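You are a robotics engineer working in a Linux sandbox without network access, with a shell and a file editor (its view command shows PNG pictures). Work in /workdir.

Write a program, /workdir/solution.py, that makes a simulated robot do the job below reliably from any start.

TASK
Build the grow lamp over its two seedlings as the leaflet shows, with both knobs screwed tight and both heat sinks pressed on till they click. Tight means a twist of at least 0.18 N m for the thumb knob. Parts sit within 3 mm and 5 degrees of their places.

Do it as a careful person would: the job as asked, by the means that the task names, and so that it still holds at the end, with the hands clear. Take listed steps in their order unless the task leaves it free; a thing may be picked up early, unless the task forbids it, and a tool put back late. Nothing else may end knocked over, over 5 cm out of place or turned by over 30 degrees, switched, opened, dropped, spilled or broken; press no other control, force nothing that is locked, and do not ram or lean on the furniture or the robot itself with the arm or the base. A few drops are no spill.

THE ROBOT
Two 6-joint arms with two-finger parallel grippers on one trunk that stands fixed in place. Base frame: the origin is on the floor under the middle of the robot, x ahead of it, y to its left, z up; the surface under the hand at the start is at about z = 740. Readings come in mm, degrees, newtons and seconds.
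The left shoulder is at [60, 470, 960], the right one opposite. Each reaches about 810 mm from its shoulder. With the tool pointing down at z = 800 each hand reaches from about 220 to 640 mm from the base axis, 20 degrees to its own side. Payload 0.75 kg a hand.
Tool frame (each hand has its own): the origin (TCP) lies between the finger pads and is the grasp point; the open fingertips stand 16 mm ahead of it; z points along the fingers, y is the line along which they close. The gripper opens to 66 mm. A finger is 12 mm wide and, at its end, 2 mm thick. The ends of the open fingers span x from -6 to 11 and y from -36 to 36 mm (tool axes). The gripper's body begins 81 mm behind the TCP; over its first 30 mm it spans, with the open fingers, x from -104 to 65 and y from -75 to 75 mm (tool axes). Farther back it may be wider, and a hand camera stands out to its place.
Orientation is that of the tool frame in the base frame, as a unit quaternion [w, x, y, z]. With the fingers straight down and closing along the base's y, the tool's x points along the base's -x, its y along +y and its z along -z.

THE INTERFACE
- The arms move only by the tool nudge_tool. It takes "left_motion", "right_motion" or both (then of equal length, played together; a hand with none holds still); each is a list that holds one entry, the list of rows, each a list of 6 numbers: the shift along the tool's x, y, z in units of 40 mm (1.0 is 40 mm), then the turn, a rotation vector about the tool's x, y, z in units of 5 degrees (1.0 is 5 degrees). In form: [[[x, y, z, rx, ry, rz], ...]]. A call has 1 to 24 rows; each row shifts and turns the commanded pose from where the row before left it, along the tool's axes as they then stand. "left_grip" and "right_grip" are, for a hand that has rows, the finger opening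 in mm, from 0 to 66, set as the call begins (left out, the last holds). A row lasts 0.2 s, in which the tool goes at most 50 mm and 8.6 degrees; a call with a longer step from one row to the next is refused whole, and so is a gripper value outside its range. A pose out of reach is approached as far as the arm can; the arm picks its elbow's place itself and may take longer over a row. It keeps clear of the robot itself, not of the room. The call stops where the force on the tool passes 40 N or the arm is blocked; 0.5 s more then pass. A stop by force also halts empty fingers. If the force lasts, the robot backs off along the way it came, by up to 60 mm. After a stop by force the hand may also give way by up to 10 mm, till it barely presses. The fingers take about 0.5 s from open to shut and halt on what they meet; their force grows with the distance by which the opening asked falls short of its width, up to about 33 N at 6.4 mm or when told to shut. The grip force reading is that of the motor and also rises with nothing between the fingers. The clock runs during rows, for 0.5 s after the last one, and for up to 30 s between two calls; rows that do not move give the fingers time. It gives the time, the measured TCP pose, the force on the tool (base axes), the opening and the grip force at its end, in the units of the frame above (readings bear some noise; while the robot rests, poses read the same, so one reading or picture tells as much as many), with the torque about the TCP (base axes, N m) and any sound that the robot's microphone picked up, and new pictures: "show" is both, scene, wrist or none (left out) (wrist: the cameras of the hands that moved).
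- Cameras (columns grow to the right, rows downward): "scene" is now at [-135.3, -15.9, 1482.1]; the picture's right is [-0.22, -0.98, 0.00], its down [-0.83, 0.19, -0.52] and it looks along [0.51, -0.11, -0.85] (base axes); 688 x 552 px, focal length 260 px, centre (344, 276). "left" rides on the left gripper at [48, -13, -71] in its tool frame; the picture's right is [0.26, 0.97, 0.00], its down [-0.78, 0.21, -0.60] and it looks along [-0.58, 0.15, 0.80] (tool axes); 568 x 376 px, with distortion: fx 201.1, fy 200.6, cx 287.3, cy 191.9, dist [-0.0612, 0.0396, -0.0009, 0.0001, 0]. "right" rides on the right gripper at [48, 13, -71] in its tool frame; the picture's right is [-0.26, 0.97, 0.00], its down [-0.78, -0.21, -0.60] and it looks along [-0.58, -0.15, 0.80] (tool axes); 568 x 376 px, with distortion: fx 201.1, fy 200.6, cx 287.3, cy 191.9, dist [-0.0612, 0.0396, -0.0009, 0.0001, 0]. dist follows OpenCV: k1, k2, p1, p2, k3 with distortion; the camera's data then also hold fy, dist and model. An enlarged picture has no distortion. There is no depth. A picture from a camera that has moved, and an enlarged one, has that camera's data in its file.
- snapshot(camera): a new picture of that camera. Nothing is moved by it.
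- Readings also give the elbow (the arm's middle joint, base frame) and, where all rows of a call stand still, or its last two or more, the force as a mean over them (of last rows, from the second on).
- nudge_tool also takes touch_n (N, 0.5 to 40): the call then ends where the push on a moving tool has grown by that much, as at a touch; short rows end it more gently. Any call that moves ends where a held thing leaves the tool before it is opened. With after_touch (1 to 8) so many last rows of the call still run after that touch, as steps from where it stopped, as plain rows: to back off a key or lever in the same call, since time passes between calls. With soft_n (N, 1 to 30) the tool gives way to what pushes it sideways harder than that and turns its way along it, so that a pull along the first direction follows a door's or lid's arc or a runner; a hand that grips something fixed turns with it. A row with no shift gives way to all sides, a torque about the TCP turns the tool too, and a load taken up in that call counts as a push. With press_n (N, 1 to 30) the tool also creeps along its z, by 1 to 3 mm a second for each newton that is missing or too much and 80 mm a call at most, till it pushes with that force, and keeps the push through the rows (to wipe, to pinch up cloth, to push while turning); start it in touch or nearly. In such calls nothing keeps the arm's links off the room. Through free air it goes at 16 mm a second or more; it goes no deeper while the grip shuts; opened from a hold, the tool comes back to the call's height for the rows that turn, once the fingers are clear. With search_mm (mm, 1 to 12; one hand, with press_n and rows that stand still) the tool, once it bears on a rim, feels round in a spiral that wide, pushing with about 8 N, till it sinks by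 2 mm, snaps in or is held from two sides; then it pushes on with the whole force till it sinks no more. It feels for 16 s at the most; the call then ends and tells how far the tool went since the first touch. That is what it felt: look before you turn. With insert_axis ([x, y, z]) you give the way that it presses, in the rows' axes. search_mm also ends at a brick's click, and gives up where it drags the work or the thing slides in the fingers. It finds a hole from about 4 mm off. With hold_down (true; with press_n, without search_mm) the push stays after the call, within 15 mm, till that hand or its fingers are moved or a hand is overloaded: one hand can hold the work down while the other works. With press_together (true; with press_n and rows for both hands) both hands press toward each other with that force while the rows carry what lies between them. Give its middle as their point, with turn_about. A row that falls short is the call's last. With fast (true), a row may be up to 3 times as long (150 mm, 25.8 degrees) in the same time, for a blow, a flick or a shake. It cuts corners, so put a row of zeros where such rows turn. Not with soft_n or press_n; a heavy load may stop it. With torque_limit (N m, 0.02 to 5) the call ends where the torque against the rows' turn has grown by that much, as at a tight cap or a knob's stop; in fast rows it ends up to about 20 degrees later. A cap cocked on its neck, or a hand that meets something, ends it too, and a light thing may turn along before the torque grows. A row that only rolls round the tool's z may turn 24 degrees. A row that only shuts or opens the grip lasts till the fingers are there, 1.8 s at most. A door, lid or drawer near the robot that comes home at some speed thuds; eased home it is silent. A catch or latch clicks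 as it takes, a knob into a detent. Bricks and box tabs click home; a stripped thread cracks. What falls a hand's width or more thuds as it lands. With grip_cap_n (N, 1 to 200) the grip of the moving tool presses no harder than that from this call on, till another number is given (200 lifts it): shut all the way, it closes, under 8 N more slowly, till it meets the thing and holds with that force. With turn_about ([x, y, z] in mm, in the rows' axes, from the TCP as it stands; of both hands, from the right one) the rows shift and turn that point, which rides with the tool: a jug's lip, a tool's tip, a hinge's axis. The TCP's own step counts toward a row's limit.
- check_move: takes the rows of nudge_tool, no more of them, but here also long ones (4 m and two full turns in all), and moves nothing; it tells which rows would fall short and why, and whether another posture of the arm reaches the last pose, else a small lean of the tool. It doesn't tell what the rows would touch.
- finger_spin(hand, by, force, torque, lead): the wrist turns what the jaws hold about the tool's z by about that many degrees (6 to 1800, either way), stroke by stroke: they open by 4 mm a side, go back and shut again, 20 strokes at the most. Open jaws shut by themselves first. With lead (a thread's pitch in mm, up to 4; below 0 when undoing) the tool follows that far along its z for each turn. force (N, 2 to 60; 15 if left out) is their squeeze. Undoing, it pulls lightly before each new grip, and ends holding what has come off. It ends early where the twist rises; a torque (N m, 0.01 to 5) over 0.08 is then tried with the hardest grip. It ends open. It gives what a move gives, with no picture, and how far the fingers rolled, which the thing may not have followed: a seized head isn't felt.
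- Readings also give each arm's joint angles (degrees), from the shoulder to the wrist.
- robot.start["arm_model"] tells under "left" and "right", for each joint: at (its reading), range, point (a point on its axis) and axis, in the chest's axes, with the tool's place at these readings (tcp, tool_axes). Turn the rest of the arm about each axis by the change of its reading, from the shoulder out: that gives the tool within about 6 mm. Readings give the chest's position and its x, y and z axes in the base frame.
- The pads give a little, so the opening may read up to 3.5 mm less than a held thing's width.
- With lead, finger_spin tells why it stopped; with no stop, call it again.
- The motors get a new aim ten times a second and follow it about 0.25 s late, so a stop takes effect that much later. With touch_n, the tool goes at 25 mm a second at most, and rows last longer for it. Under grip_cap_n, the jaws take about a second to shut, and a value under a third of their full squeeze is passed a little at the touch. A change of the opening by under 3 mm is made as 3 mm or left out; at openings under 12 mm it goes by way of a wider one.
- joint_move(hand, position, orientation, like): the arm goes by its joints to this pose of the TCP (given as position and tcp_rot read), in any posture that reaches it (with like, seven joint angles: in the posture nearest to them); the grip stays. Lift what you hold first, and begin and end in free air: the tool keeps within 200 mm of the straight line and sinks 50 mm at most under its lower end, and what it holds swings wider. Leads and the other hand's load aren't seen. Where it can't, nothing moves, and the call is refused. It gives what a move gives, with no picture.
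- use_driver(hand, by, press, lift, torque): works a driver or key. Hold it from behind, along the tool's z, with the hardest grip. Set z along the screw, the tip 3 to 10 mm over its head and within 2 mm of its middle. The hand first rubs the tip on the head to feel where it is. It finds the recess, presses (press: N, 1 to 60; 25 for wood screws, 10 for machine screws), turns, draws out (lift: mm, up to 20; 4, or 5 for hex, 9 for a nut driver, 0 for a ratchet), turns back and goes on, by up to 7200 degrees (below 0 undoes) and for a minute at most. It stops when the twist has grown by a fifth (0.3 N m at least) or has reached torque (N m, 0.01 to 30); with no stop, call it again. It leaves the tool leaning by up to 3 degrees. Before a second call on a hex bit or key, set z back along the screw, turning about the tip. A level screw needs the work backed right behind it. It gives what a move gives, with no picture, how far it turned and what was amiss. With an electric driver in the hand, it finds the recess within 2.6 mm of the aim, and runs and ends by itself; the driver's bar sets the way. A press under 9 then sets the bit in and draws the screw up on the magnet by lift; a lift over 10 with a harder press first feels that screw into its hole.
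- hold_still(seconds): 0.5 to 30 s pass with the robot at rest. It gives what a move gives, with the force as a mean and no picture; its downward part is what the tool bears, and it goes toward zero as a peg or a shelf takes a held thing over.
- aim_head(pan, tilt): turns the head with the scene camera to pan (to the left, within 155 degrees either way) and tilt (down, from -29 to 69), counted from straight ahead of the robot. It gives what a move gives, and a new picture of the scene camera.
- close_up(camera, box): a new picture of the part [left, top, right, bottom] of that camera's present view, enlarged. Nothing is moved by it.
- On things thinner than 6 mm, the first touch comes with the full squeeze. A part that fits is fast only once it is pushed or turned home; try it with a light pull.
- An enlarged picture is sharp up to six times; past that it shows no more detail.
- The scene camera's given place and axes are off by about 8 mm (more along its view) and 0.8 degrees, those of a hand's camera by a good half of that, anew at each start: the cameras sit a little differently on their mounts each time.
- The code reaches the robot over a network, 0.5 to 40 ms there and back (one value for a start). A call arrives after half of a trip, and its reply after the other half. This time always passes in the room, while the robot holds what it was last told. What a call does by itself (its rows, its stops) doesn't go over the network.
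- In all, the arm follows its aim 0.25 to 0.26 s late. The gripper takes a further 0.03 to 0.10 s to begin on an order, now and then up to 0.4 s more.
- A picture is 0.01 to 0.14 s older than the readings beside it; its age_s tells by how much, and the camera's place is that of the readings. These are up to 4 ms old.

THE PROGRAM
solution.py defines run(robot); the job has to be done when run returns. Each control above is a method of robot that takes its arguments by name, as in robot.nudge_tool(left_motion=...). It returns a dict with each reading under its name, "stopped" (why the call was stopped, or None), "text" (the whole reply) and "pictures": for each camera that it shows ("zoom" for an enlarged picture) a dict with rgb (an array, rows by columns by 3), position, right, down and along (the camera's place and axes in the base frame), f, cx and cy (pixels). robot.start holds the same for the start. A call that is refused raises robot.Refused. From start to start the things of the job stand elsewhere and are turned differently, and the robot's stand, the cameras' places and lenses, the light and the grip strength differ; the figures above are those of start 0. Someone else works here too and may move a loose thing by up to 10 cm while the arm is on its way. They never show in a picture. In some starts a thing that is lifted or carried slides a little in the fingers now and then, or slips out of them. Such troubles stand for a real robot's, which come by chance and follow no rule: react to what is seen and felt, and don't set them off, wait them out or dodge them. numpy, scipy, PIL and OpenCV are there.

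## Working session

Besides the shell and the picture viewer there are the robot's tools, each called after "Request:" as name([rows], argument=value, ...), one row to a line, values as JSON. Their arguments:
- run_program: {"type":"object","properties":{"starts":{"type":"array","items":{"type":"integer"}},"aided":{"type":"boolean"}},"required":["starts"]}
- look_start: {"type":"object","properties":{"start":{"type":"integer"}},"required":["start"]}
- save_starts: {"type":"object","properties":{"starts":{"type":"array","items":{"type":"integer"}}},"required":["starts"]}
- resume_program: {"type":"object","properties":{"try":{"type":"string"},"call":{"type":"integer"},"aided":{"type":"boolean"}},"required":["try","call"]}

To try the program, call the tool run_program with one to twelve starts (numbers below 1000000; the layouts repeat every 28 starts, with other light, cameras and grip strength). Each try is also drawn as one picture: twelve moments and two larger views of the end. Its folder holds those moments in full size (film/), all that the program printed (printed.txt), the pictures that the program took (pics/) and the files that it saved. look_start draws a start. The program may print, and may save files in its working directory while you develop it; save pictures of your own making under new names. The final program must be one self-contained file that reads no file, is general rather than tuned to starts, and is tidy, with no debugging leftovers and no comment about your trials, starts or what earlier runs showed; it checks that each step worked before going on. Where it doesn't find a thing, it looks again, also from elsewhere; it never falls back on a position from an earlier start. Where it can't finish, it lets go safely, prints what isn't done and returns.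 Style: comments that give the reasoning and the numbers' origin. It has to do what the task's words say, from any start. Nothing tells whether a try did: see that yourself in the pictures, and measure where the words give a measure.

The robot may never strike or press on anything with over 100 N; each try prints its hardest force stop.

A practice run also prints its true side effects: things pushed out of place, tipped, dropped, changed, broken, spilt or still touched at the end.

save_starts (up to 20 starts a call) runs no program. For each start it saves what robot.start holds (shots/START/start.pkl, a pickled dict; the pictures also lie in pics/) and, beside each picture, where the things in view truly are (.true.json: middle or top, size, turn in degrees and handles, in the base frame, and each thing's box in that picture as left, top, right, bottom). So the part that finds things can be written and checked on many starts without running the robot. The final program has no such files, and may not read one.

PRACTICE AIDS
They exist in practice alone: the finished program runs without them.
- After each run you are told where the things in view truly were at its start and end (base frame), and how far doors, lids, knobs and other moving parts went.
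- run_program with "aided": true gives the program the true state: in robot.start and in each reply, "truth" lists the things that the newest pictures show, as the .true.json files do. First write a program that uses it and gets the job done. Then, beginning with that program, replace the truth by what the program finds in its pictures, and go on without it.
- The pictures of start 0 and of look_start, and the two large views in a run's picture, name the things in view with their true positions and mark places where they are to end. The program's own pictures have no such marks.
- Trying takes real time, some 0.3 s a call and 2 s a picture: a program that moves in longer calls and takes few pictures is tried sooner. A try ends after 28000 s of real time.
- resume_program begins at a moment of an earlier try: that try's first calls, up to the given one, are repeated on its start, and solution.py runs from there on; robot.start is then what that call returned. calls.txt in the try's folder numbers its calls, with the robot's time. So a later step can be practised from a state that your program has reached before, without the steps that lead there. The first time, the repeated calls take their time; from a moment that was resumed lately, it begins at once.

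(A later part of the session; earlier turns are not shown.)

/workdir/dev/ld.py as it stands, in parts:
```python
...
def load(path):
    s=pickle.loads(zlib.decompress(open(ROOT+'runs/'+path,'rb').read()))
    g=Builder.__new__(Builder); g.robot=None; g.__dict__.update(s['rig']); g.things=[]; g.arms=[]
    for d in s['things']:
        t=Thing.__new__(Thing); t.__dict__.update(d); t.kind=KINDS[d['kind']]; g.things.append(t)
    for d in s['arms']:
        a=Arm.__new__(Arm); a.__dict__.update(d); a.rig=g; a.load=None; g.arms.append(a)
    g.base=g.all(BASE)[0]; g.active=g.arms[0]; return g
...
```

Request:
run_program(starts=[98,99,100,101,102,103,104,105,106,107,108,109])

```text
start 98: the program ran to its end; ended at 1468 s after 880 calls; force stops 0; side effects: none; picture: runs/044_start98/film.png
truly, at the start (base frame, mm): lamp base middle [500.0, 124.0, 759.0], turned -89.0 degrees; pot saucer middle [372.0, 109.0, 757.0], turned -82.0 degrees; lamp bar middle [620.0, 98.0, 747.0], turned -102.0 degrees; square post middle [528.0, 312.0, 832.0], turned -91.0 degrees; seedling pot middle [611.0, 384.0, 780.0], turned -88.0 degrees; lamp shade middle [622.0, -97.0, 762.0], turned -119.0 degrees; light module middle [327.0, 351.0, 749.0], turned -74.0 degrees; square post middle [594.0, 311.0, 832.0], turned -91.0 degrees; seedling pot middle [347.0, 280.0, 780.0], turned -49.0 degrees; lamp shade middle [489.0, -210.0, 762.0], turned 117.0 degrees; light module middle [367.0, -28.0, 749.0], turned 96.0 degrees; thumb knob middle [552.0, -91.0, 753.0], turned -176.0 degrees; heat sink middle [429.0, -60.0, 755.0], turned -9.0 degrees; thumb knob middle [623.0, -163.0, 753.0], turned -114.0 degrees; heat sink middle [351.0, -158.0, 755.0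], turned -65.0 degrees; post holder middle [561.0, 311.0, 754.0], turned -91.0 degrees
truly, at the end (base frame, mm): lamp base middle [500.0, 124.0, 759.0], turned -89.0 degrees; pot saucer middle [500.0, 124.0, 771.0], turned -89.0 degrees; lamp bar middle [500.0, 125.0, 901.0], turned -89.0 degrees; square post middle [498.0, 242.0, 836.0], turned -90.0 degrees; seedling pot middle [501.0, 72.0, 798.0], turned -132.0 degrees; lamp shade middle [501.0, 73.0, 904.0], turned -88.0 degrees; light module middle [501.0, 72.0, 928.0], turned 2.0 degrees; square post middle [501.0, 6.0, 836.0], turned 179.0 degrees; seedling pot middle [500.0, 175.0, 798.0], turned -47.0 degrees; lamp shade middle [499.0, 177.0, 904.0], turned -138.0 degrees; light module middle [499.0, 176.0, 928.0], turned -53.0 degrees; thumb knob middle [498.0, 242.0, 921.0], turned -157.0 degrees; heat sink middle [501.0, 73.0, 935.0], turned 89.0 degrees; thumb knob middle [501.0, 6.0, 921.0], turned -98.0 degrees; heat sink middle [499.0, 177.0, 935.0], turned -89.0 degrees; float ring middle [365.0, -405.0, 747.0], turned 90.0 degrees
truly, parts that move: brown carton right bottom flap turns from 90 (shut) to 0 (open) degrees: -0 at the start, -0 to -0 on the way, -0 at the end
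doubts [] fitted 15

start 99: the program ran to its end; ended at 1253 s after 761 calls; force stops 0; side effects: none; picture: runs/044_start99/film.png
truly, at the start (base frame, mm): lamp base middle [446.0, 12.0, 759.0], turned -96.0 degrees; pot saucer middle [325.0, 10.0, 757.0], turned -90.0 degrees; lamp bar middle [573.0, 16.0, 747.0], turned -82.0 degrees; square post middle [496.0, 218.0, 832.0], turned -95.0 degrees; seedling pot middle [298.0, 228.0, 780.0], turned -175.0 degrees; lamp shade middle [350.0, -282.0, 762.0], turned 125.0 degrees; light module middle [310.0, 161.0, 749.0], turned -44.0 degrees; square post middle [562.0, 212.0, 832.0], turned -95.0 degrees; seedling pot middle [426.0, 299.0, 780.0], turned -168.0 degrees; lamp shade middle [698.0, -180.0, 762.0], turned 56.0 degrees; light module middle [256.0, 156.0, 749.0], turned 104.0 degrees; thumb knob middle [275.0, -153.0, 753.0], turned 0.0 degrees; heat sink middle [519.0, -196.0, 755.0], turned -41.0 degrees; thumb knob middle [568.0, -304.0, 753.0], turned 101.0 degrees; heat sink middle [415.0, -191.0, 755.0], turned -57.0 degrees; filter cartridge middle [325.0, -402.0, 756.0], turned 90.0 degrees
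truly, at the end (base frame, mm): lamp base middle [446.0, 12.0, 759.0], turned -96.0 degrees; pot saucer middle [445.0, 13.0, 771.0], turned -96.0 degrees; lamp bar middle [446.0, 12.0, 901.0], turned -96.0 degrees; square post middle [433.0, -106.0, 836.0], turned -98.0 degrees; seedling pot middle [451.0, 64.0, 798.0], turned 179.0 degrees; lamp shade middle [452.0, 64.0, 904.0], turned 15.0 degrees; light module middle [452.0, 64.0, 928.0], turned -49.0 degrees; square post middle [459.0, 129.0, 836.0], turned -96.0 degrees; seedling pot middle [439.0, -38.0, 798.0], turned 110.0 degrees; lamp shade middle [441.0, -40.0, 904.0], turned 78.0 degrees; light module middle [441.0, -40.0, 928.0], turned -113.0 degrees; thumb knob middle [459.0, 129.0, 921.0], turned 48.0 degrees; heat sink middle [441.0, -40.0, 935.0], turned -96.0 degrees; thumb knob middle [433.0, -106.0, 921.0], turned 123.0 degrees; heat sink middle [452.0, 64.0, 935.0], turned 82.0 degrees; float ring middle [315.0, -505.0, 747.0], turned 90.0 degrees
truly, parts that move: brown carton right bottom flap turns from 90 (shut) to 0 (open) degrees: -0 at the start, -0 to -0 on the way, -0 at the end
doubts [] fitted 15

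start 100: the program ran to its end; ended at 1392 s after 431 calls; force stops 0; side effects: none; picture: runs/044_start100/film.png
truly, at the start (base frame, mm): lamp base middle [434.0, 55.0, 759.0], turned -88.0 degrees; pot saucer middle [307.0, 78.0, 757.0], turned -84.0 degrees; lamp bar middle [562.0, 79.0, 747.0], turned -89.0 degrees; square post middle [569.0, 264.0, 832.0], turned -80.0 degrees; seedling pot middle [321.0, 331.0, 780.0], turned 137.0 degrees; lamp shade middle [590.0, -289.0, 762.0], turned 139.0 degrees; light module middle [493.0, 298.0, 749.0], turned -63.0 degrees; square post middle [634.0, 276.0, 832.0], turned -80.0 degrees; seedling pot middle [408.0, 258.0, 780.0], turned -172.0 degrees; lamp shade middle [408.0, -144.0, 762.0], turned 21.0 degrees; light module middle [293.0, -161.0, 749.0], turned -61.0 degrees; thumb knob middle [566.0, -149.0, 753.0], turned 100.0 degrees; heat sink middle [445.0, -230.0, 755.0], turned 165.0 degrees; thumb knob middle [353.0, -241.0, 753.0], turned -43.0 degrees; heat sink middle [338.0, -68.0, 755.0], turned 89.0 degrees; post holder middle [601.0, 270.0, 754.0], turned -80.0 degrees
truly, at the end (base frame, mm): lamp base middle [434.0, 55.0, 759.0], turned -88.0 degrees; pot saucer middle [434.0, 56.0, 771.0], turned -88.0 degrees; lamp bar middle [558.0, 82.0, 747.0], turned -87.0 degrees; square post middle [429.0, 173.0, 836.0], turned -88.0 degrees; seedling pot middle [433.0, 108.0, 798.0], turned 124.0 degrees; lamp shade middle [590.0, -289.0, 762.0], turned 139.0 degrees; light module middle [493.0, 298.0, 749.0], turned -63.0 degrees; square post middle [438.0, -62.0, 836.0], turned -178.0 degrees; seedling pot middle [437.0, 3.0, 798.0], turned 159.0 degrees;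 lamp shade middle [287.0, -3.0, 762.0], turned 36.0 degrees; light module middle [293.0, -161.0, 749.0], turned -61.0 degrees; thumb knob middle [566.0, -149.0, 753.0], turned 100.0 degrees; heat sink middle [445.0, -230.0, 755.0], turned 165.0 degrees; thumb knob middle [353.0, -241.0, 753.0], turned -43.0 degrees; heat sink middle [284.0, -225.0, 755.0], turned -60.0 degrees; float ring middle [315.0, -455.0, 747.0], turned 90.0 degrees
truly, parts that move: brown carton right bottom flap turns from 90 (shut) to 0 (open) degrees: -0 at the start, -0 to -0 on the way, -0 at the end
Mishap: no loose post is to be seen
Mishap: no grip reaches the post
Mishap: no grip reaches the post
Mishap: no loose post is to be seen
doubts [] fitted 5
FAILED Trouble('no grip reaches the post')

start 101: the program ran to its end; ended at 1189 s after 695 calls; force stops 0; side effects: none; picture: runs/044_start101/film.png
truly, at the start (base frame, mm): lamp base middle [455.0, 27.0, 759.0], turned -89.0 degrees; pot saucer middle [317.0, 40.0, 757.0], turned -79.0 degrees; lamp bar middle [555.0, 10.0, 747.0], turned -90.0 degrees; square post middle [550.0, 197.0, 832.0], turned -88.0 degrees; seedling pot middle [364.0, 228.0, 780.0], turned -16.0 degrees; lamp shade middle [580.0, -219.0, 762.0], turned 77.0 degrees; light module middle [552.0, 288.0, 749.0], turned 178.0 degrees; square post middle [616.0, 199.0, 832.0], turned -88.0 degrees; seedling pot middle [629.0, 281.0, 780.0], turned -35.0 degrees; lamp shade middle [455.0, -280.0, 762.0], turned 43.0 degrees; light module middle [510.0, -174.0, 749.0], turned 127.0 degrees; thumb knob middle [599.0, -330.0, 753.0], turned -153.0 degrees; heat sink middle [333.0, -123.0, 755.0], turned 85.0 degrees; thumb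 knob middle [412.0, -202.0, 753.0], turned 107.0 degrees; heat sink middle [323.0, -251.0, 755.0], turned -104.0 degrees; post holder middle [583.0, 198.0, 754.0], turned -88.0 degrees
truly, at the end (base frame, mm): lamp base middle [455.0, 27.0, 759.0], turned -89.0 degrees; pot saucer middle [455.0, 27.0, 771.0], turned -89.0 degrees; lamp bar middle [455.0, 27.0, 901.0], turned -89.0 degrees; square post middle [452.0, 145.0, 836.0], turned -90.0 degrees; seedling pot middle [455.0, 79.0, 798.0], turned -16.0 degrees; lamp shade middle [454.0, 80.0, 904.0], turned 78.0 degrees; light module middle [454.0, 80.0, 928.0], turned 103.0 degrees; square post middle [457.0, -91.0, 836.0], turned 180.0 degrees; seedling pot middle [457.0, -25.0, 798.0], turned -65.0 degrees; lamp shade middle [457.0, -25.0, 904.0], turned 73.0 degrees; light module middle [457.0, -25.0, 928.0], turned 112.0 degrees; thumb knob middle [457.0, -91.0, 921.0], turned -131.0 degrees; heat sink middle [454.0, 80.0, 935.0], turned 91.0 degrees; thumb knob middle [452.0, 145.0, 921.0], turned -175.0 degrees; heat sink middle [457.0, -25.0, 935.0], turned -89.0 degrees; float keeper middle [315.0, -455.0, 747.0], turned 90.0 degrees
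truly, parts that move: brown carton right bottom flap turns from 90 (shut) to 0 (open) degrees: -0 at the start, -0 to -0 on the way, -0 at the end
doubts [] fitted 15

start 102: the program ran to its end; ended at 1226 s after 711 calls; force stops 0; side effects: none; picture: runs/044_start102/film.png
truly, at the start (base frame, mm): lamp base middle [456.0, 19.0, 759.0], turned -93.0 degrees; pot saucer middle [320.0, -22.0, 757.0], turned -79.0 degrees; lamp bar middle [571.0, 71.0, 747.0], turned -88.0 degrees; square post middle [519.0, 250.0, 832.0], turned -92.0 degrees; seedling pot middle [334.0, 268.0, 780.0], turned 3.0 degrees; lamp shade middle [611.0, -201.0, 762.0], turned 115.0 degrees; light module middle [296.0, 184.0, 749.0], turned 142.0 degrees; square post middle [585.0, 247.0, 832.0], turned -92.0 degrees; seedling pot middle [417.0, 254.0, 780.0], turned -149.0 degrees; lamp shade middle [697.0, -280.0, 762.0], turned -109.0 degrees; light module middle [339.0, -313.0, 749.0], turned -140.0 degrees; thumb knob middle [491.0, -218.0, 753.0], turned -102.0 degrees; heat sink middle [399.0, -180.0, 755.0], turned -37.0 degrees; thumb knob middle [587.0, -287.0, 753.0], turned -19.0 degrees; heat sink middle [308.0, -220.0, 755.0], turned -153.0 degrees; filter cartridge middle [325.0, -402.0, 756.0], turned 90.0 degrees
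truly, at the end (base frame, mm): lamp base middle [456.0, 19.0, 759.0], turned -93.0 degrees; pot saucer middle [457.0, 18.0, 771.0], turned -93.0 degrees; lamp bar middle [455.0, 19.0, 901.0], turned -93.0 degrees; square post middle [449.0, -99.0, 836.0], turned -95.0 degrees; seedling pot middle [460.0, 69.0, 798.0], turned -16.0 degrees; lamp shade middle [459.0, 71.0, 904.0], turned 141.0 degrees; light module middle [459.0, 71.0, 928.0], turned 140.0 degrees; square post middle [462.0, 137.0, 836.0], turned -95.0 degrees; seedling pot middle [454.0, -34.0, 798.0], turned 150.0 degrees; lamp shade middle [452.0, -34.0, 904.0], turned -52.0 degrees; thumb knob middle [462.0, 137.0, 921.0], turned -88.0 degrees; heat sink middle [458.0, 71.0, 935.0], turned -95.0 degrees; thumb knob middle [448.0, -99.0, 921.0], turned -9.0 degrees; heat sink middle [452.0, -34.0, 935.0], turned 87.0 degrees; float ring middle [315.0, -505.0, 747.0], turned 90.0 degrees; float keeper middle [315.0, -455.0, 747.0], turned 90.0 degrees
truly, parts that move: brown carton right bottom flap turns from 90 (shut) to 0 (open) degrees: -0 at the start, -0 to -0 on the way, -0 at the end
doubts [] fitted 15

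start 103: the program ran to its end; ended at 1321 s after 768 calls; force stops 0; side effects: none; picture: runs/044_start103/film.png
truly, at the start (base frame, mm): lamp base middle [453.0, -25.0, 759.0], turned -86.0 degrees; pot saucer middle [310.0, -60.0, 757.0], turned -94.0 degrees; lamp bar middle [574.0, -27.0, 747.0], turned -92.0 degrees; square post middle [585.0, 153.0, 832.0], turned -76.0 degrees; seedling pot middle [315.0, 208.0, 780.0], turned 57.0 degrees; lamp shade middle [353.0, -283.0, 762.0], turned -113.0 degrees; light module middle [418.0, 152.0, 749.0], turned -2.0 degrees; square post middle [650.0, 169.0, 832.0], turned -76.0 degrees; seedling pot middle [403.0, 239.0, 780.0], turned -75.0 degrees; lamp shade middle [541.0, -251.0, 762.0], turned 150.0 degrees; light module middle [315.0, -378.0, 749.0], turned -134.0 degrees; thumb knob middle [325.0, -204.0, 753.0], turned 75.0 degrees; heat sink middle [439.0, -279.0, 755.0], turned -103.0 degrees; thumb knob middle [583.0, -345.0, 753.0], turned 90.0 degrees; heat sink middle [480.0, -372.0, 755.0], turned -169.0 degrees; filter cartridge middle [325.0, -452.0, 756.0], turned 90.0 degrees
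truly, at the end (base frame, mm): lamp base middle [453.0, -25.0, 759.0], turned -86.0 degrees; pot saucer middle [454.0, -24.0, 771.0], turned -86.0 degrees; lamp bar middle [454.0, -24.0, 901.0], turned -86.0 degrees; square post middle [445.0, 93.0, 836.0], turned -175.0 degrees; seedling pot middle [451.0, 28.0, 798.0], turned 45.0 degrees; lamp shade middle [458.0, -77.0, 904.0], turned -94.0 degrees; light module middle [451.0, 27.0, 928.0], turned -12.0 degrees; square post middle [462.0, -143.0, 836.0], turned -177.0 degrees; seedling pot middle [458.0, -76.0, 798.0], turned -117.0 degrees; lamp shade middle [451.0, 27.0, 904.0], turned 170.0 degrees; light module middle [458.0, -77.0, 928.0], turned -99.0 degrees; thumb knob middle [445.0, 93.0, 921.0], turned 90.0 degrees; heat sink middle [451.0, 27.0, 935.0], turned -87.0 degrees; thumb knob middle [462.0, -143.0, 921.0], turned -59.0 degrees; heat sink middle [458.0, -77.0, 935.0], turned -86.0 degrees; filter cartridge middle [325.0, -452.0, 756.0], turned 90.0 degrees
truly, parts that move: brown carton right bottom flap turns from 90 (shut) to 0 (open) degrees: -0 at the start, -0 to -0 on the way, -0 at the end
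doubts [] fitted 15

start 104: the program ran to its end; ended at 1387 s after 830 calls; force stops 0; side effects: none; picture: runs/044_start104/film.png
truly, at the start (base frame, mm): lamp base middle [495.0, 10.0, 759.0], turned -90.0 degrees; pot saucer middle [353.0, 9.0, 757.0], turned -86.0 degrees; lamp bar middle [616.0, 70.0, 747.0], turned -92.0 degrees; square post middle [538.0, 266.0, 832.0], turned -83.0 degrees; seedling pot middle [450.0, 234.0, 780.0], turned -81.0 degrees; lamp shade middle [656.0, -245.0, 762.0], turned 137.0 degrees; light module middle [357.0, 247.0, 749.0], turned 84.0 degrees; square post middle [604.0, 273.0, 832.0], turned -83.0 degrees; seedling pot middle [693.0, 284.0, 780.0], turned 0.0 degrees; lamp shade middle [575.0, -185.0, 762.0], turned -74.0 degrees; light module middle [358.0, -132.0, 749.0], turned -36.0 degrees; thumb knob middle [490.0, -206.0, 753.0], turned -15.0 degrees; heat sink middle [450.0, -271.0, 755.0], turned 160.0 degrees; thumb knob middle [520.0, -332.0, 753.0], turned 22.0 degrees; heat sink middle [362.0, -235.0, 755.0], turned 176.0 degrees; filter cartridge middle [375.0, -402.0, 756.0], turned 90.0 degrees
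truly, at the end (base frame, mm): lamp base middle [495.0, 10.0, 759.0], turned -90.0 degrees; pot saucer middle [495.0, 10.0, 771.0], turned -90.0 degrees; lamp bar middle [494.0, 10.0, 901.0], turned -90.0 degrees; square post middle [495.0, -108.0, 836.0], turned 179.0 degrees; seedling pot middle [496.0, 62.0, 798.0], turned 159.0 degrees; lamp shade middle [494.0, 63.0, 904.0], turned 171.0 degrees; light module middle [494.0, 63.0, 928.0], turned 14.0 degrees; square post middle [495.0, 128.0, 836.0], turned -91.0 degrees; seedling pot middle [494.0, -42.0, 798.0], turned 0.0 degrees; lamp shade middle [494.0, -42.0, 904.0], turned -86.0 degrees; light module middle [495.0, -42.0, 928.0], turned -35.0 degrees; thumb knob middle [495.0, 128.0, 921.0], turned 96.0 degrees; heat sink middle [494.0, -42.0, 935.0], turned -90.0 degrees; thumb knob middle [495.0, -108.0, 921.0], turned 95.0 degrees; heat sink middle [494.0, 63.0, 935.0], turned -89.0 degrees; float keeper middle [365.0, -455.0, 747.0], turned 90.0 degrees
truly, parts that move: brown carton right bottom flap turns from 90 (shut) to 0 (open) degrees: -0 at the start, -0 to -0 on the way, -0 at the end
doubts [] fitted 15

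start 105: the program ran to its end; ended at 1320 s after 796 calls; force stops 0; side effects: none; picture: runs/044_start105/film.png
truly, at the start (base frame, mm): lamp base middle [431.0, -16.0, 759.0], turned -93.0 degrees; pot saucer middle [302.0, 52.0, 757.0], turned 95.0 degrees; lamp bar middle [543.0, 3.0, 747.0], turned -87.0 degrees; square post middle [480.0, 206.0, 832.0], turned -93.0 degrees; seedling pot middle [301.0, 236.0, 780.0], turned -152.0 degrees; lamp shade middle [414.0, -280.0, 762.0], turned 106.0 degrees; light module middle [278.0, -111.0, 749.0], turned -24.0 degrees; square post middle [546.0, 203.0, 832.0], turned -93.0 degrees; seedling pot middle [504.0, 286.0, 780.0], turned 156.0 degrees; lamp shade middle [583.0, -194.0, 762.0], turned -87.0 degrees; light module middle [668.0, -251.0, 749.0], turned 131.0 degrees; thumb knob middle [744.0, -218.0, 753.0], turned -31.0 degrees; heat sink middle [411.0, -207.0, 755.0], turned -163.0 degrees; thumb knob middle [290.0, -185.0, 753.0], turned 119.0 degrees; heat sink middle [533.0, -325.0, 755.0], turned 163.0 degrees; filter cartridge middle [325.0, -402.0, 756.0], turned 90.0 degrees
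truly, at the end (base frame, mm): lamp base middle [431.0, -16.0, 759.0], turned -93.0 degrees; pot saucer middle [431.0, -16.0, 771.0], turned 86.0 degrees; lamp bar middle [431.0, -16.0, 901.0], turned -94.0 degrees; square post middle [424.0, -134.0, 836.0], turned 175.0 degrees; seedling pot middle [435.0, 37.0, 798.0], turned -156.0 degrees; lamp shade middle [428.0, -69.0, 904.0], turned 116.0 degrees; light module middle [435.0, 36.0, 928.0], turned 17.0 degrees; square post middle [438.0, 101.0, 836.0], turned -94.0 degrees; seedling pot middle [428.0, -67.0, 798.0], turned -43.0 degrees; lamp shade middle [434.0, 36.0, 904.0], turned -64.0 degrees; thumb knob middle [438.0, 101.0, 921.0], turned 6.0 degrees; heat sink middle [434.0, 36.0, 935.0], turned 86.0 degrees; thumb knob middle [424.0, -134.0, 921.0], turned 78.0 degrees; heat sink middle [428.0, -69.0, 935.0], turned -94.0 degrees; float keeper middle [315.0, -455.0, 747.0], turned 90.0 degrees; float ring middle [315.0, -505.0, 747.0], turned 90.0 degrees
truly, parts that move: brown carton right bottom flap turns from 90 (shut) to 0 (open) degrees: -0 at the start, -0 to -0 on the way, -0 at the end
doubts [] fitted 15

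start 106: the program ran to its end; ended at 1504 s after 918 calls; force stops 0; side effects: none; picture: runs/044_start106/film.png
truly, at the start (base frame, mm): lamp base middle [445.0, 93.0, 759.0], turned -92.0 degrees; pot saucer middle [304.0, 100.0, 757.0], turned -85.0 degrees; lamp bar middle [604.0, 91.0, 747.0], turned -90.0 degrees; square post middle [520.0, 376.0, 832.0], turned -125.0 degrees; seedling pot middle [393.0, 374.0, 780.0], turned 68.0 degrees; lamp shade middle [580.0, -238.0, 762.0], turned -90.0 degrees; light module middle [425.0, -94.0, 749.0], turned 93.0 degrees; square post middle [574.0, 338.0, 832.0], turned -125.0 degrees; seedling pot middle [305.0, 292.0, 780.0], turned -54.0 degrees; lamp shade middle [617.0, -163.0, 762.0], turned 80.0 degrees; light module middle [488.0, -162.0, 749.0], turned 19.0 degrees; thumb knob middle [363.0, -128.0, 753.0], turned -135.0 degrees; heat sink middle [283.0, -49.0, 755.0], turned -81.0 degrees; thumb knob middle [526.0, -110.0, 753.0], turned 3.0 degrees; heat sink middle [288.0, -170.0, 755.0], turned -84.0 degrees; filter cartridge middle [325.0, -302.0, 756.0], turned 90.0 degrees
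truly, at the end (base frame, mm): lamp base middle [443.0, 88.0, 759.0], turned -93.0 degrees; pot saucer middle [444.0, 87.0, 771.0], turned -93.0 degrees; lamp bar middle [442.0, 88.0, 901.0], turned -93.0 degrees; square post middle [436.0, -30.0, 836.0], turned 175.0 degrees; seedling pot middle [442.0, 35.0, 798.0], turned 65.0 degrees; lamp shade middle [439.0, 36.0, 904.0], turned 12.0 degrees; light module middle [447.0, 140.0, 928.0], turned 105.0 degrees; square post middle [449.0, 206.0, 836.0], turned -95.0 degrees; seedling pot middle [447.0, 139.0, 798.0], turned -56.0 degrees; lamp shade middle [446.0, 140.0, 904.0], turned 123.0 degrees; light module middle [439.0, 35.0, 928.0], turned 60.0 degrees; thumb knob middle [449.0, 206.0, 921.0], turned -38.0 degrees; heat sink middle [446.0, 140.0, 935.0], turned -93.0 degrees; thumb knob middle [436.0, -30.0, 921.0], turned -36.0 degrees; heat sink middle [439.0, 36.0, 935.0], turned -93.0 degrees; float ring middle [315.0, -405.0, 747.0], turned 90.0 degrees
doubts [] fitted 15

start 107: the program ran to its end; ended at 1373 s after 371 calls; force stops 0; side effects: none; picture: runs/044_start107/film.png
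truly, at the start (base frame, mm): lamp base middle [445.0, 41.0, 759.0], turned -84.0 degrees; pot saucer middle [325.0, 60.0, 757.0], turned -90.0 degrees; lamp bar middle [603.0, 47.0, 747.0], turned -91.0 degrees; square post middle [548.0, 263.0, 832.0], turned -61.0 degrees; seedling pot middle [347.0, 312.0, 780.0], turned -143.0 degrees; lamp shade middle [530.0, -159.0, 762.0], turned 116.0 degrees; light module middle [338.0, 240.0, 749.0], turned 36.0 degrees; square post middle [605.0, 295.0, 832.0], turned -61.0 degrees; seedling pot middle [459.0, 343.0, 780.0], turned -21.0 degrees; lamp shade middle [626.0, -251.0, 762.0], turned -14.0 degrees; light module middle [257.0, -34.0, 749.0], turned 74.0 degrees; thumb knob middle [501.0, -234.0, 753.0], turned -90.0 degrees; heat sink middle [299.0, -101.0, 755.0], turned 125.0 degrees; thumb knob middle [419.0, -140.0, 753.0], turned -97.0 degrees; heat sink middle [391.0, -228.0, 755.0], turned -21.0 degrees; filter cartridge middle [325.0, -352.0, 756.0], turned 90.0 degrees
truly, at the end (base frame, mm): lamp base middle [445.0, 41.0, 759.0], turned -84.0 degrees; pot saucer middle [445.0, 40.0, 771.0], turned -84.0 degrees; lamp bar middle [561.0, 94.0, 747.0], turned -80.0 degrees; square post middle [548.0, 263.0, 832.0], turned -61.0 degrees; seedling pot middle [441.0, 92.0, 798.0], turned -151.0 degrees; lamp shade middle [530.0, -159.0, 762.0], turned 116.0 degrees; light module middle [338.0, 240.0, 749.0], turned 36.0 degrees; square post middle [605.0, 295.0, 832.0], turned -61.0 degrees; seedling pot middle [451.0, -12.0, 798.0], turned -86.0 degrees; lamp shade middle [626.0, -251.0, 762.0], turned -14.0 degrees; light module middle [257.0, -34.0, 749.0], turned 74.0 degrees; thumb knob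 middle [501.0, -234.0, 753.0], turned -90.0 degrees; heat sink middle [299.0, -101.0, 755.0], turned 125.0 degrees; thumb knob middle [419.0, -140.0, 753.0], turned -97.0 degrees; heat sink middle [391.0, -228.0, 755.0], turned -21.0 degrees; float ring middle [315.0, -455.0, 747.0], turned 90.0 degrees
truly, parts that move: brown carton right bottom flap turns from 90 (shut) to 0 (open) degrees: -0 at the start, -0 to -0 on the way, -0 at the end
Mishap: no loose pot is to be seen
Mishap: no loose pot is to be seen
Mishap: no loose pot is to be seen
Mishap: no loose pot is to be seen
doubts [] fitted 3
FAILED Trouble('no loose pot is to be seen')

start 108: the program ran to its end; ended at 1416 s after 852 calls; force stops 0; side effects: none; picture: runs/044_start108/film.png
truly, at the start (base frame, mm): lamp base middle [418.0, 112.0, 759.0], turned -90.0 degrees; pot saucer middle [297.0, 102.0, 757.0], turned -96.0 degrees; lamp bar middle [536.0, 90.0, 747.0], turned -83.0 degrees; square post middle [510.0, 299.0, 832.0], turned -92.0 degrees; seedling pot middle [290.0, 324.0, 780.0], turned -124.0 degrees; lamp shade middle [580.0, -106.0, 762.0], turned -52.0 degrees; light module middle [401.0, 290.0, 749.0], turned -172.0 degrees; square post middle [576.0, 297.0, 832.0], turned -92.0 degrees; seedling pot middle [393.0, 363.0, 780.0], turned 33.0 degrees; lamp shade middle [452.0, -222.0, 762.0], turned 17.0 degrees; light module middle [342.0, -174.0, 749.0], turned 50.0 degrees; thumb knob middle [645.0, -177.0, 753.0], turned 159.0 degrees; heat sink middle [314.0, -85.0, 755.0], turned -51.0 degrees; thumb knob middle [467.0, -97.0, 753.0], turned 148.0 degrees; heat sink middle [318.0, -248.0, 755.0], turned 89.0 degrees; post holder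 middle [543.0, 298.0, 754.0], turned -92.0 degrees
truly, at the end (base frame, mm): lamp base middle [418.0, 111.0, 759.0], turned -90.0 degrees; pot saucer middle [419.0, 111.0, 771.0], turned -90.0 degrees; lamp bar middle [419.0, 111.0, 901.0], turned -90.0 degrees; square post middle [418.0, -7.0, 836.0], turned 178.0 degrees; seedling pot middle [419.0, 163.0, 798.0], turned -140.0 degrees; lamp shade middle [419.0, 59.0, 904.0], turned -19.0 degrees; light module middle [419.0, 163.0, 928.0], turned -142.0 degrees; square post middle [419.0, 230.0, 836.0], turned -90.0 degrees; seedling pot middle [419.0, 59.0, 798.0], turned -31.0 degrees; lamp shade middle [419.0, 163.0, 904.0], turned 92.0 degrees; thumb knob middle [418.0, -7.0, 921.0], turned -170.0 degrees; heat sink middle [419.0, 163.0, 935.0], turned -90.0 degrees; thumb knob middle [419.0, 230.0, 921.0], turned -142.0 degrees; heat sink middle [419.0, 59.0, 935.0], turned -90.0 degrees; float ring middle [315.0, -405.0, 747.0], turned 90.0 degrees; float keeper middle [315.0, -355.0, 747.0], turned 90.0 degrees
doubts [] fitted 15

start 109: the program ran to its end; ended at 1347 s after 811 calls; force stops 0; side effects: none; picture: runs/044_start109/film.png
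truly, at the start (base frame, mm): lamp base middle [439.0, -151.0, 759.0], turned -90.0 degrees; pot saucer middle [325.0, -90.0, 757.0], turned -90.0 degrees; lamp bar middle [545.0, -69.0, 747.0], turned -92.0 degrees; square post middle [502.0, 118.0, 832.0], turned -95.0 degrees; seedling pot middle [502.0, 191.0, 780.0], turned 73.0 degrees; lamp shade middle [583.0, -305.0, 762.0], turned 86.0 degrees; light module middle [264.0, 66.0, 749.0], turned -175.0 degrees; square post middle [568.0, 112.0, 832.0], turned -95.0 degrees; seedling pot middle [343.0, 73.0, 780.0], turned -48.0 degrees; lamp shade middle [623.0, -420.0, 762.0], turned -122.0 degrees; light module middle [409.0, -324.0, 749.0], turned 37.0 degrees; thumb knob middle [468.0, -337.0, 753.0], turned -30.0 degrees; heat sink middle [504.0, -412.0, 755.0], turned 98.0 degrees; thumb knob middle [322.0, -397.0, 753.0], turned 49.0 degrees; heat sink middle [294.0, -262.0, 755.0], turned 176.0 degrees; post holder middle [535.0, 115.0, 754.0], turned -95.0 degrees
truly, at the end (base frame, mm): lamp base middle [439.0, -151.0, 759.0], turned -90.0 degrees; pot saucer middle [439.0, -152.0, 771.0], turned -91.0 degrees; lamp bar middle [439.0, -152.0, 901.0], turned -90.0 degrees; square post middle [439.0, -33.0, 836.0], turned 178.0 degrees; seedling pot middle [438.0, -204.0, 798.0], turned -65.0 degrees; lamp shade middle [440.0, -100.0, 904.0], turned 80.0 degrees; light module middle [439.0, -205.0, 928.0], turned -145.0 degrees; square post middle [438.0, -269.0, 836.0], turned 178.0 degrees; seedling pot middle [440.0, -100.0, 798.0], turned -64.0 degrees; lamp shade middle [439.0, -205.0, 904.0], turned -64.0 degrees; light module middle [439.0, -100.0, 928.0], turned 52.0 degrees; thumb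 knob middle [439.0, -33.0, 921.0], turned 6.0 degrees; heat sink middle [439.0, -205.0, 935.0], turned -91.0 degrees; thumb knob middle [438.0, -269.0, 921.0], turned 53.0 degrees; heat sink middle [440.0, -100.0, 935.0], turned 90.0 degrees; filter cartridge middle [325.0, -502.0, 756.0], turned 90.0 degrees
truly, parts that move: brown carton back bottom flap turns from 90 (shut) to 0 (open) degrees: 0 at the start, 0 to 0 on the way, 0 at the end
doubts [] fitted 15
```

```bash
cd /workdir; grep -v -E 'fit#|stock#.*gone \(\) new \(\)' runs/044_start100/out.txt | cut -c1-210 | awk 'NR>3' | head -110
```

```text
  47    94 base [447.64  57.9  740.     0.     0.    92.15]
  47    94 right [-1.51  0.13 -0.76  4.44 -2.49  0.95] [ 0.26  0.57 -0.46  0.03  0.18  0.03]
  47    94 left [-0.93  0.    0.25  1.31 -3.7  -2.62] [  1.89   3.4  -12.67  -0.55  -0.49   0.07]
  47    94 CHECKPOINT 0 call 47
  47    94 mount saucer place[448  58 754]
  47    94   plan saucer[321  80 740] place[448  58 754] -> (1.36,L,(270,0,0),place[448  58 754],(270,0,0))
  47    94   pick L saucer[321  80 740] (270,0,0)
  56   117   put L place[448  58 754] (270,0,0)
  67   130     tap L place[447  58 755] [448.6  56.7 783.1] -> -0.04
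  67   130   let_go L saucer
  71   135   sits L saucer[448  58 754] place[447  58 755] -> True
  71   135     miss [-0.1 -0.3 -0.2] tilt 1.5 yaw 0.9 true None
  71   135 CHECKPOINT 1 call 71
  71   135 make_room (bar[577  82 740]) (pot[449   6 757],pot[446 110 757],post[452 -60 755],post[443 176 754]) (post[649 279 750],post[583 267 750],pot[420 259 740],pot[333 331 740])
  71   135   drag bar[577  82 740] L ([574.1 135.4 761.1],[564.7 138.8 761.1],[555.3 142.2 761.1])
  84   155     forget bar[576  83 739]
  84   155     survey [554.1  142.94 761.11]
  92   161       stock#3 gone () new (bar[573  85 740]) missing ()
  92   161 mount pot place[445 110 757]
  92   161   plan pot[420 259 740] place[445 110 757] -> (0.12,L,(330,0,0),place[445 110 757],(225,0,0))
  92   161   plan pot[333 331 740] place[445 110 757] -> (0.10,L,(330,0,0),place[445 110 757],(225,0,0))
  92   161   pick L pot[333 331 740] (330,0,0)
 100   176   put L place[445 110 757] (225,0,0)
 113   193     tap L place[445 111 758] [443.8 110.7 808. ] -> -1.45
 113   193   let_go L pot
 117   197   sits L pot[446 110 757] place[445 111 758] -> True
 117   197     miss [-1.3 -1.2 -0.9] tilt 0.4 yaw 0.1 true None
 117   197 CHECKPOINT 2 call 117
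 117   197 mount pot place[449   7 758]
 117   197   plan pot[420 259 740] place[449   7 758] -> (1.67,L,(330,10,0),place[449   7 758],(210,10,0))
 117   197   pick L pot[420 259 740] (330,10,0)
 119   200     forget pot[420 259 740]
 119   200     survey [420.24 259.2  740.  ]
 127   204       stock#4 gone () new (pot[458 334 740]) missing ()
 127   204   -> False
 127   204   plan pot[458 334 740] place[449   7 758] -> (1.76,L,(330,5,0),place[449   7 758],(210,5,0))
 127   204   pick L pot[458 334 740] (330,5,0)
 134   218   put L place[449   7 758] (210,5,0)
 146   235     tap L place[451   7 757] [449.1   7.8 805.5] -> -0.58
 146   235   let_go L pot
 150   239   sits L pot[451   5 757] place[451   7 757] -> True
 150   239     miss [-1.6  0.1  0.5] tilt 0.5 yaw -0.0 true None
 150   239 CHECKPOINT 3 call 150
 150   239 open_up
 150   239   set_aside shade[ 422 -141  740]
 150   239     pick R shade[ 422 -141  740] (45,0,0)
 159   262     put R spot[300   0 740] (60,0,0)
 166   270     let_go R shade
 170   273     sits R shade[301   0 739] spot[300   0 740] -> True
 170   273       miss [ 0.8 -0.1 -0.9] tilt 0.3 yaw -0.0 true None
 170   273 -> False
 170   273 open_up
 170   273   set_aside heat sink[351 -65 740]
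 170   273     pick R heat sink[351 -65 740] (90,0,0)
 177   289     put R spot[ 300 -220  740] (270,0,0)
 185   302     let_go R heat sink
 189   305     sits R heat sink[ 297 -223  739] spot[ 300 -220  740] -> True
 189   305       miss [-1.   3.5 -0.6] tilt 0.3 yaw -0.3 true None
 189   305 -> False
 189   305 open_up
 189   305 mount post place[443 176 754]
 189   305   plan post[649 279 750] place[443 176 754] -> (8.09,L,(180,35,0),place[443 176 754],(180,35,0))
 189   305   plan post[583 267 750] place[443 176 754] -> (0.70,L,(270,0,0),place[443 176 754],(270,0,0))
 189   305   pick L post[583 267 750] (270,0,0)
 201   328   put L place[443 176 754] (270,0,0)
 216   346     tap L place[442 176 755] [442.3 175.  871.6] -> 1.27
 216   346   let_go L post
 220   351   sits L post[442 175 756] place[442 176 755] -> True
 220   351     miss [-1.1  0.5  1.5] tilt 0.3 yaw 0.3 true None
 220   351 CHECKPOINT 4 call 220
 220   351 mount post place[451 -59 755]
 220   351   plan post[649 279 750] place[451 -59 755] -> (5.96,L,(270,30,0),place[451 -59 755],(180,30,0))
 220   351   pick L post[649 279 750] (270,30,0)
 230   367   put L place[451 -59 755] (180,30,0)
 242   385     tap L place[453 -60 756] [451.7 -55.5 877.9] -> 23.74
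 250   395     tap L place[453 -60 756] [451.1 -56.4 877.6] -> 23.47
 261   408     tap L place[453 -60 756] [451.9 -58.  878.2] -> 6.42
 261   408   let_go L post
 267   413   sits L post[456 -63 758] place[453 -60 756] -> False
 267   413     miss [-3.1 -2.8  2.5] tilt 2.4 yaw 6.9 true None
 267   413   plan post[456 -63 758] place[453 -60 756] -> (1.57,R,(90,5,0),place[453 -60 756],(0,5,0))
 267   413   pick R post[456 -63 758] (90,5,0)
 270   424     forget post[456 -63 758]
 270   424     survey [455.93 -62.89 758.13]
 309   563   -> False
 309   563   recover
 313   572     survey [566.96 332.01 997.71]
 333   673       stock#20 gone () new (post/90[ 697 -117  739]) missing ()
 333   673   plan_righting post/90[ 697 -117  739] -> (inf)
 333   673   make_room (post/90[ 697 -117  739])
 333   673     forget post/90[ 697 -117  739]
 333   673     TROUBLE no grip reaches the post
 333   673   recover
 337   708     survey [518.65 104.31 981.47]
 353   818       stock#24 gone () new (post[480 -96 741]) missing ()
 353   818   plan post[480 -96 741] place[453 -60 756] -> (0.71,R,(90,0,0),place[453 -60 756],(270,0,0))
 353   818   pick R post[480 -96 741] (90,0,0)
 356   845     forget post[480 -96 741]
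 356   845     survey [480.16 -95.91 740.98]
 369   923       stock#27 gone () new (post/90[ 743 -222  739]) missing ()
 369   923   -> False
 369   923   plan_righting post/90[ 743 -222  739] -> (inf)
 369   923   make_room (post/90[ 743 -222  739])
 369   923     forget post/90[ 743 -222  739]
 369   923     TROUBLE no grip reaches the post
 369   923   recover
 372   955     survey [518.54 105.93 983.8 ]
 408  1245   recover
 411  1253     survey [ 238.2  -112.69  954.96]
 430  1358       stock#43 gone () new (post/90[873 -33 740]) missing ()
```

```bash
cd /workdir; grep -v -E 'fit#|stock#.*gone \(\) new \(\)' runs/044_start107/out.txt | cut -c1-260 | head -60
```

```text
   9     8 stock#1 gone () new (saucer[344  57 740],bar[630  40 740],post holder[605 277 740],post[638 295 750],post[577 262 750],pot[484 342 740],pot[369 311 740],heat sink[ 408 -237  740],heat sink[ 315 -107  740],light module[360 239 740],light module[274 -
   9     8 calibrate base[467  37 740]
  47    97 stock#2 gone () new (saucer[324  55 740],bar[606  40 740],post holder[579 276 740],post[612 294 750],post[553 261 750],pot[459 341 740],pot[346 310 740],heat sink[ 391 -239  740],heat sink[ 298 -109  740],light module[338 238 740],light module[255 -
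  47    97 base [446.05  36.95 740.     0.     0.    96.21]
  47    97 right [ 0.32  0.29 -0.22 -2.4   0.64 -0.5 ] [ 1.85  1.92 -1.09 -0.19  0.2  -0.02]
  47    97 left [-0.11 -0.2   0.38  1.3  -1.2   3.18] [-2.44  0.05  0.21 -0.41  0.12 -0.08]
  47    97 CHECKPOINT 0 call 47
  47    97 mount saucer place[446  37 754]
  47    97   plan saucer[324  55 740] place[446  37 754] -> (1.82,L,(270,0,0),place[446  37 754],(270,0,0))
  47    97   pick L saucer[324  55 740] (270,0,0)
  55   120   put L place[446  37 754] (270,0,0)
  65   133     tap L place[446  37 754] [447.2  38.2 784.3] -> 0.61
  65   133   let_go L saucer
  69   136   sits L saucer[446  37 755] place[446  37 754] -> True
  69   136     miss [-0.2 -0.5  0.3] tilt 0.1 yaw 0.2 true None
  69   136 CHECKPOINT 1 call 69
  69   136 make_room (bar[606  40 740]) (pot[452 -15 757],pot[440  89 757],post[459 -80 754],post[433 154 755]) (post[612 294 750],post[553 261 750],pot[459 341 740],pot[346 310 740])
  69   136   drag bar[606  40 740] L ([603.7  94.3 761. ],[596.  100.7 761. ],[588.4 107.2 761. ],[580.7 113.6 761. ],[573. 120. 761.],[565.4 126.4 761. ],[557.7 132.9 761. ],[550.  139.3 761. ],[542.4 145.7 761. ])
  78   154     forget bar[604  42 740]
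  78   154     survey [540.5  147.73 761.05]
  86   159       stock#3 gone () new (bar[563  88 740]) missing ()
  86   159 mount pot place[441  89 757]
  86   159   plan pot[459 341 740] place[441  89 757] -> (0.22,L,(0,0,0),place[441  89 757],(225,0,0))
  86   159   plan pot[346 310 740] place[441  89 757] -> (0.13,L,(330,0,0),place[441  89 757],(225,0,0))
  86   159   pick L pot[346 310 740] (330,0,0)
  94   175   put L place[441  89 757] (225,0,0)
 108   196     tap L place[441  89 756] [441.9  90.5 803. ] -> -1.02
 108   196   let_go L pot
 112   200   sits L pot[441  88 757] place[441  89 756] -> True
 112   200     miss [-1.1  0.4  1.1] tilt 0.4 yaw 0.3 true None
 112   200 CHECKPOINT 2 call 112
 112   200 mount pot place[453 -14 756]
 112   200   plan pot[459 341 740] place[453 -14 756] -> (3.05,L,(15,10,0),place[453 -14 756],(210,10,0))
 112   200   pick L pot[459 341 740] (15,10,0)
 119   213   put L place[453 -14 756] (210,10,0)
 131   231     tap L place[452 -15 757] [451.7 -12.1 806.3] -> 4.80
 131   231   let_go L pot
 136   235   sits L pot[448 -15 762] place[451 -15 758] -> False
 136   235     miss [0.4 2.9 4. ] tilt 0.9 yaw 0.3 true None
 136   235   plan pot[448 -15 762] place[451 -15 758] -> (1.49,R,(120,10,0),place[451 -15 758],(315,10,0))
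 136   235   pick R pot[448 -15 762] (120,10,0)
 139   246     forget pot[448 -15 762]
 139   246     survey [447.86 -15.21 762.17]
 179   336   -> False
 179   336   recover
 181   339     survey [504.3  267.8  986.88]
 189   344       stock#15 gone () new (pot[442 -19 770]) missing ()
 189   344   plan pot[442 -19 770] place[451 -15 758] -> (1.50,R,(45,10,0),place[451 -15 758],(315,10,0))
 189   344   pick R pot[442 -19 770] (45,10,0)
 192   369     forget pot[442 -19 770]
 192   369     survey [441.76 -19.08 769.95]
 200   375       stock#16 gone () new (pot/81[439 -17 770]) missing ()
 200   375   -> False
 200   375   plan_righting pot/81[439 -17 770] -> (5.09,R,(0,10,0),pot/81,[0. 0. 0.],spot[ 300 -200  740])
 200   375   pick R pot/81[439 -17 770] (0,10,0)
 202   402     forget pot/81[439 -17 770]
 202   402     survey [439.29 -17.43 769.63]
 210   409       stock#17 gone () new (pot/81[439 -17 770]) missing ()
 210   409   -> False
 210   409   plan_righting pot/81[439 -17 770] -> (5.09,R,(0,10,0),pot/81,[0. 0. 0.],spot[ 300 -200  740])
```

```bash
cd /workdir; export OMP_NUM_THREADS=1; grep 'fit#' runs/044_start100/out.txt | awk '$1>=230 && $1<=270' | cut -c1-150; echo; grep 'fit#' runs/044_start107/out.txt | awk '$1>=119 && $1<=139' | cut -c1-150 | awk 'NR<4 || NR>20'; python3 - <<'E'
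import pickle,numpy as np
for run,a,b,h in (('044_start100',255,268,'left'),('044_start107',125,136,'left')):
  L=pickle.load(open('/workdir/runs/%s/log.pkl'%run,'rb'))
  for i in range(a,b):
    n,k,r,_=L[i]
    print(i+1,n,r.get('time'),r.get(h+'_position'),r.get(h+'_force'),r.get(h+'_finger_gap'))
E
```

```text
 233   373     fit#73 post 0.73 [399.32 -38.98 817.89] yaw 2.1 tilt 1.9 d [-1.1 -1.1 -0.8  0.6  2.4 -0.1]
 233   373     fit#74 post 0.76 [398.54 -33.31 817.27] yaw 2.0 tilt 0.6 d [-0.4 -0.3  3.6  0.4 -0.1 -0.3]
 233   373     fit#75 post 0.64 [398.8  -38.27 808.87] yaw 0.7 tilt 3.1 d [ 2.7  0.   1.1  0.2  3.6 -1.5]
 233   373     fit#76 post 0.71 [399.04 -39.52 801.76] yaw 2.1 tilt 3.1 d [ 1.8 -0.8 -0.   0.5  3.6 -0.1]
 233   373     fit#77 post 0.59 [399.16 -39.94 795.28] yaw 2.0 tilt 2.7 d [ 0.7 -0.9 -0.5  0.4  3.2 -0.3]
 233   373     fit#78 post 0.59 [399.15 -39.86 789.55] yaw 2.8 tilt 2.6 d [ 1.  -1.  -0.2  0.5  3.1  0.6]
 233   373     fit#79 post 0.74 [399.06 -38.   819.97] yaw 1.5 tilt 3.3 d [ 2.2  0.1 -3.8  0.1  3.7 -0.7]
 234   373     fit#80 base 0.88 [448.53  57.97 740.98] yaw 92.1 tilt 0.2 d [-0.6 -2.   0.2 -0.  -0.1  0. ]
 244   387     fit#81 post 0.86 [452.34 -53.1  790.59] yaw 2.8 tilt 3.2 d [ 2.1  0.1  0.1  0.4 -4.   0.3]
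 252   396     fit#82 post 0.90 [453.23 -53.43 786.75] yaw 1.3 tilt 1.9 d [-0.1 -0.  -0.8 -0.2 -1.7 -0.3]
 265   413     fit#83 post 0.79 [455.93 -62.89 758.13] yaw 9.1 tilt 2.4 d [ 0.9 -0.  -3.6 -1.5 -0.4  5.4]
 266   413     fit#84 base 0.21 [448.55  57.88 740.99] yaw 92.1 tilt 0.2 d [-0.1 -0.   0.  -0.   0.  -0. ]
 267   413     fit#85 base 0.21 [448.55  57.88 740.99] yaw 92.1 tilt 0.2 d [-0.1 -0.   0.  -0.   0.  -0. ]
 270   424     fit#86 post 0.61 [453.77 -67.33 757.98] yaw 3.0 tilt 2.2 d [-2.8 -4.  -0.3  0.   0.6 -6. ]

 121   217     fit#87 pot 0.67 [488.62  14.77 783.25] yaw -68.9 tilt 0.6 d [ 0.2  1.2 -0.5  0.2 -0.5 -0. ]
 121   217     fit#88 pot 0.67 [488.63  14.76 783.24] yaw -68.9 tilt 0.6 d [ 0.2  1.2  4.5  0.2 -0.5 -0. ]
 121   217     fit#89 pot 0.67 [488.61  14.77 783.26] yaw -68.9 tilt 0.6 d [ 0.3  1.3 -5.5  0.2 -0.5 -0. ]
256 nudge_tool 403.2 [436.2, -55.3, 900.0] [2.2, -2.8, 3.0] 19.0
257 nudge_tool 404.1 [437.0, -55.5, 897.5] [1.6, -2.4, 3.1] 19.0
258 nudge_tool 405.1 [436.8, -54.8, 893.1] [-1.5, 1.7, 2.6] 19.0
259 nudge_tool 406.2 [437.4, -55.6, 888.3] [3.2, -3.2, 5.6] 19.2
260 nudge_tool 407.3 [437.1, -55.6, 882.4] [4.9, -4.7, 8.9] 19.2
261 nudge_tool 408.4 [437.0, -55.9, 880.1] [2.9, -3.7, 9.1] 19.2
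262 nudge_tool 409.1 [437.1, -55.9, 879.8] [6.4, -7.7, 0.8] 19.2
263 nudge_tool 411.1 [436.9, -55.9, 879.9] [0.5, -1.7, 0.3] 40.1
264 nudge_tool 413.4 [437.7, -53.7, 949.9] [-5.2, 5.8, -4.2] 40.1
265 close_up None None None None
266 close_up None None None None
267 close_up None None None None
268 nudge_tool 418.8 [235.4, 480.5, 1030.1] [6.2, -1.3, 2.3] 40.1
126 nudge_tool 224.3 [452.6, -6.2, 821.4] [0.1, -0.4, 1.7] 51.5
127 nudge_tool 226.1 [452.4, -7.5, 822.9] [0.1, -0.7, 3.0] 51.5
128 nudge_tool 227.8 [452.4, -7.4, 821.1] [1.6, -1.9, 3.5] 51.5
129 nudge_tool 228.8 [451.4, -6.7, 811.9] [-11.9, 14.3, 0.2] 51.5
130 nudge_tool 229.7 [451.8, -7.7, 810.6] [-2.4, 2.2, 4.1] 51.5
131 nudge_tool 230.8 [452.2, -8.4, 810.5] [-10.0, 13.0, 6.8] 51.5
132 nudge_tool 231.7 [453.3, -10.0, 814.9] [-8.6, 11.0, -0.2] 51.5
133 nudge_tool 232.8 [453.2, -10.2, 815.1] [-6.6, 7.7, -0.6] 66.1
134 nudge_tool 235.0 [453.4, -10.6, 871.5] [4.2, -5.7, 2.5] 66.1
135 close_up None None None None
136 close_up None None None None
```

```bash
cd /workdir; export OMP_NUM_THREADS=1; grep 'fit#' runs/044_start107/out.txt | awk '$1>=122 && $1<=139' | cut -c1-150; python3 dev/show.py 044_start100 82 83 84 86; cp pics/a.png pics/b.png; I=$(grep 'fit#' runs/044_start107/out.txt | awk '$1>=122 && $1<=139' | sed 's/.*fit#\([0-9]*\).*/\1/' | tail -4); python3 dev/show.py 044_start107 $I
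```

```text
 122   217     fit#90 saucer 0.74 [446.49  36.94 754.76] yaw 96.2 tilt 0.1 d [-0.6  1.   1.2  0.1  0.1 -0.2]
 135   235     fit#91 pot 0.51 [447.86 -15.21 762.17] yaw -68.7 tilt 0.9 d [-3.9 -4.3 -4.3 -0.8  0.1 -0. ]
 136   235     fit#92 saucer 0.72 [445.37  36.43 755.76] yaw 95.9 tilt 0.2 d [-0.4  1.4  0.9  0.1 -0.1 -0.3]
 139   246     fit#93 pot 0.38 [450.35 -16.48 759.07] yaw -68.7 tilt 0.8 d [ 2.1  1.9 -3.1  0.1  0.  -0. ]
```

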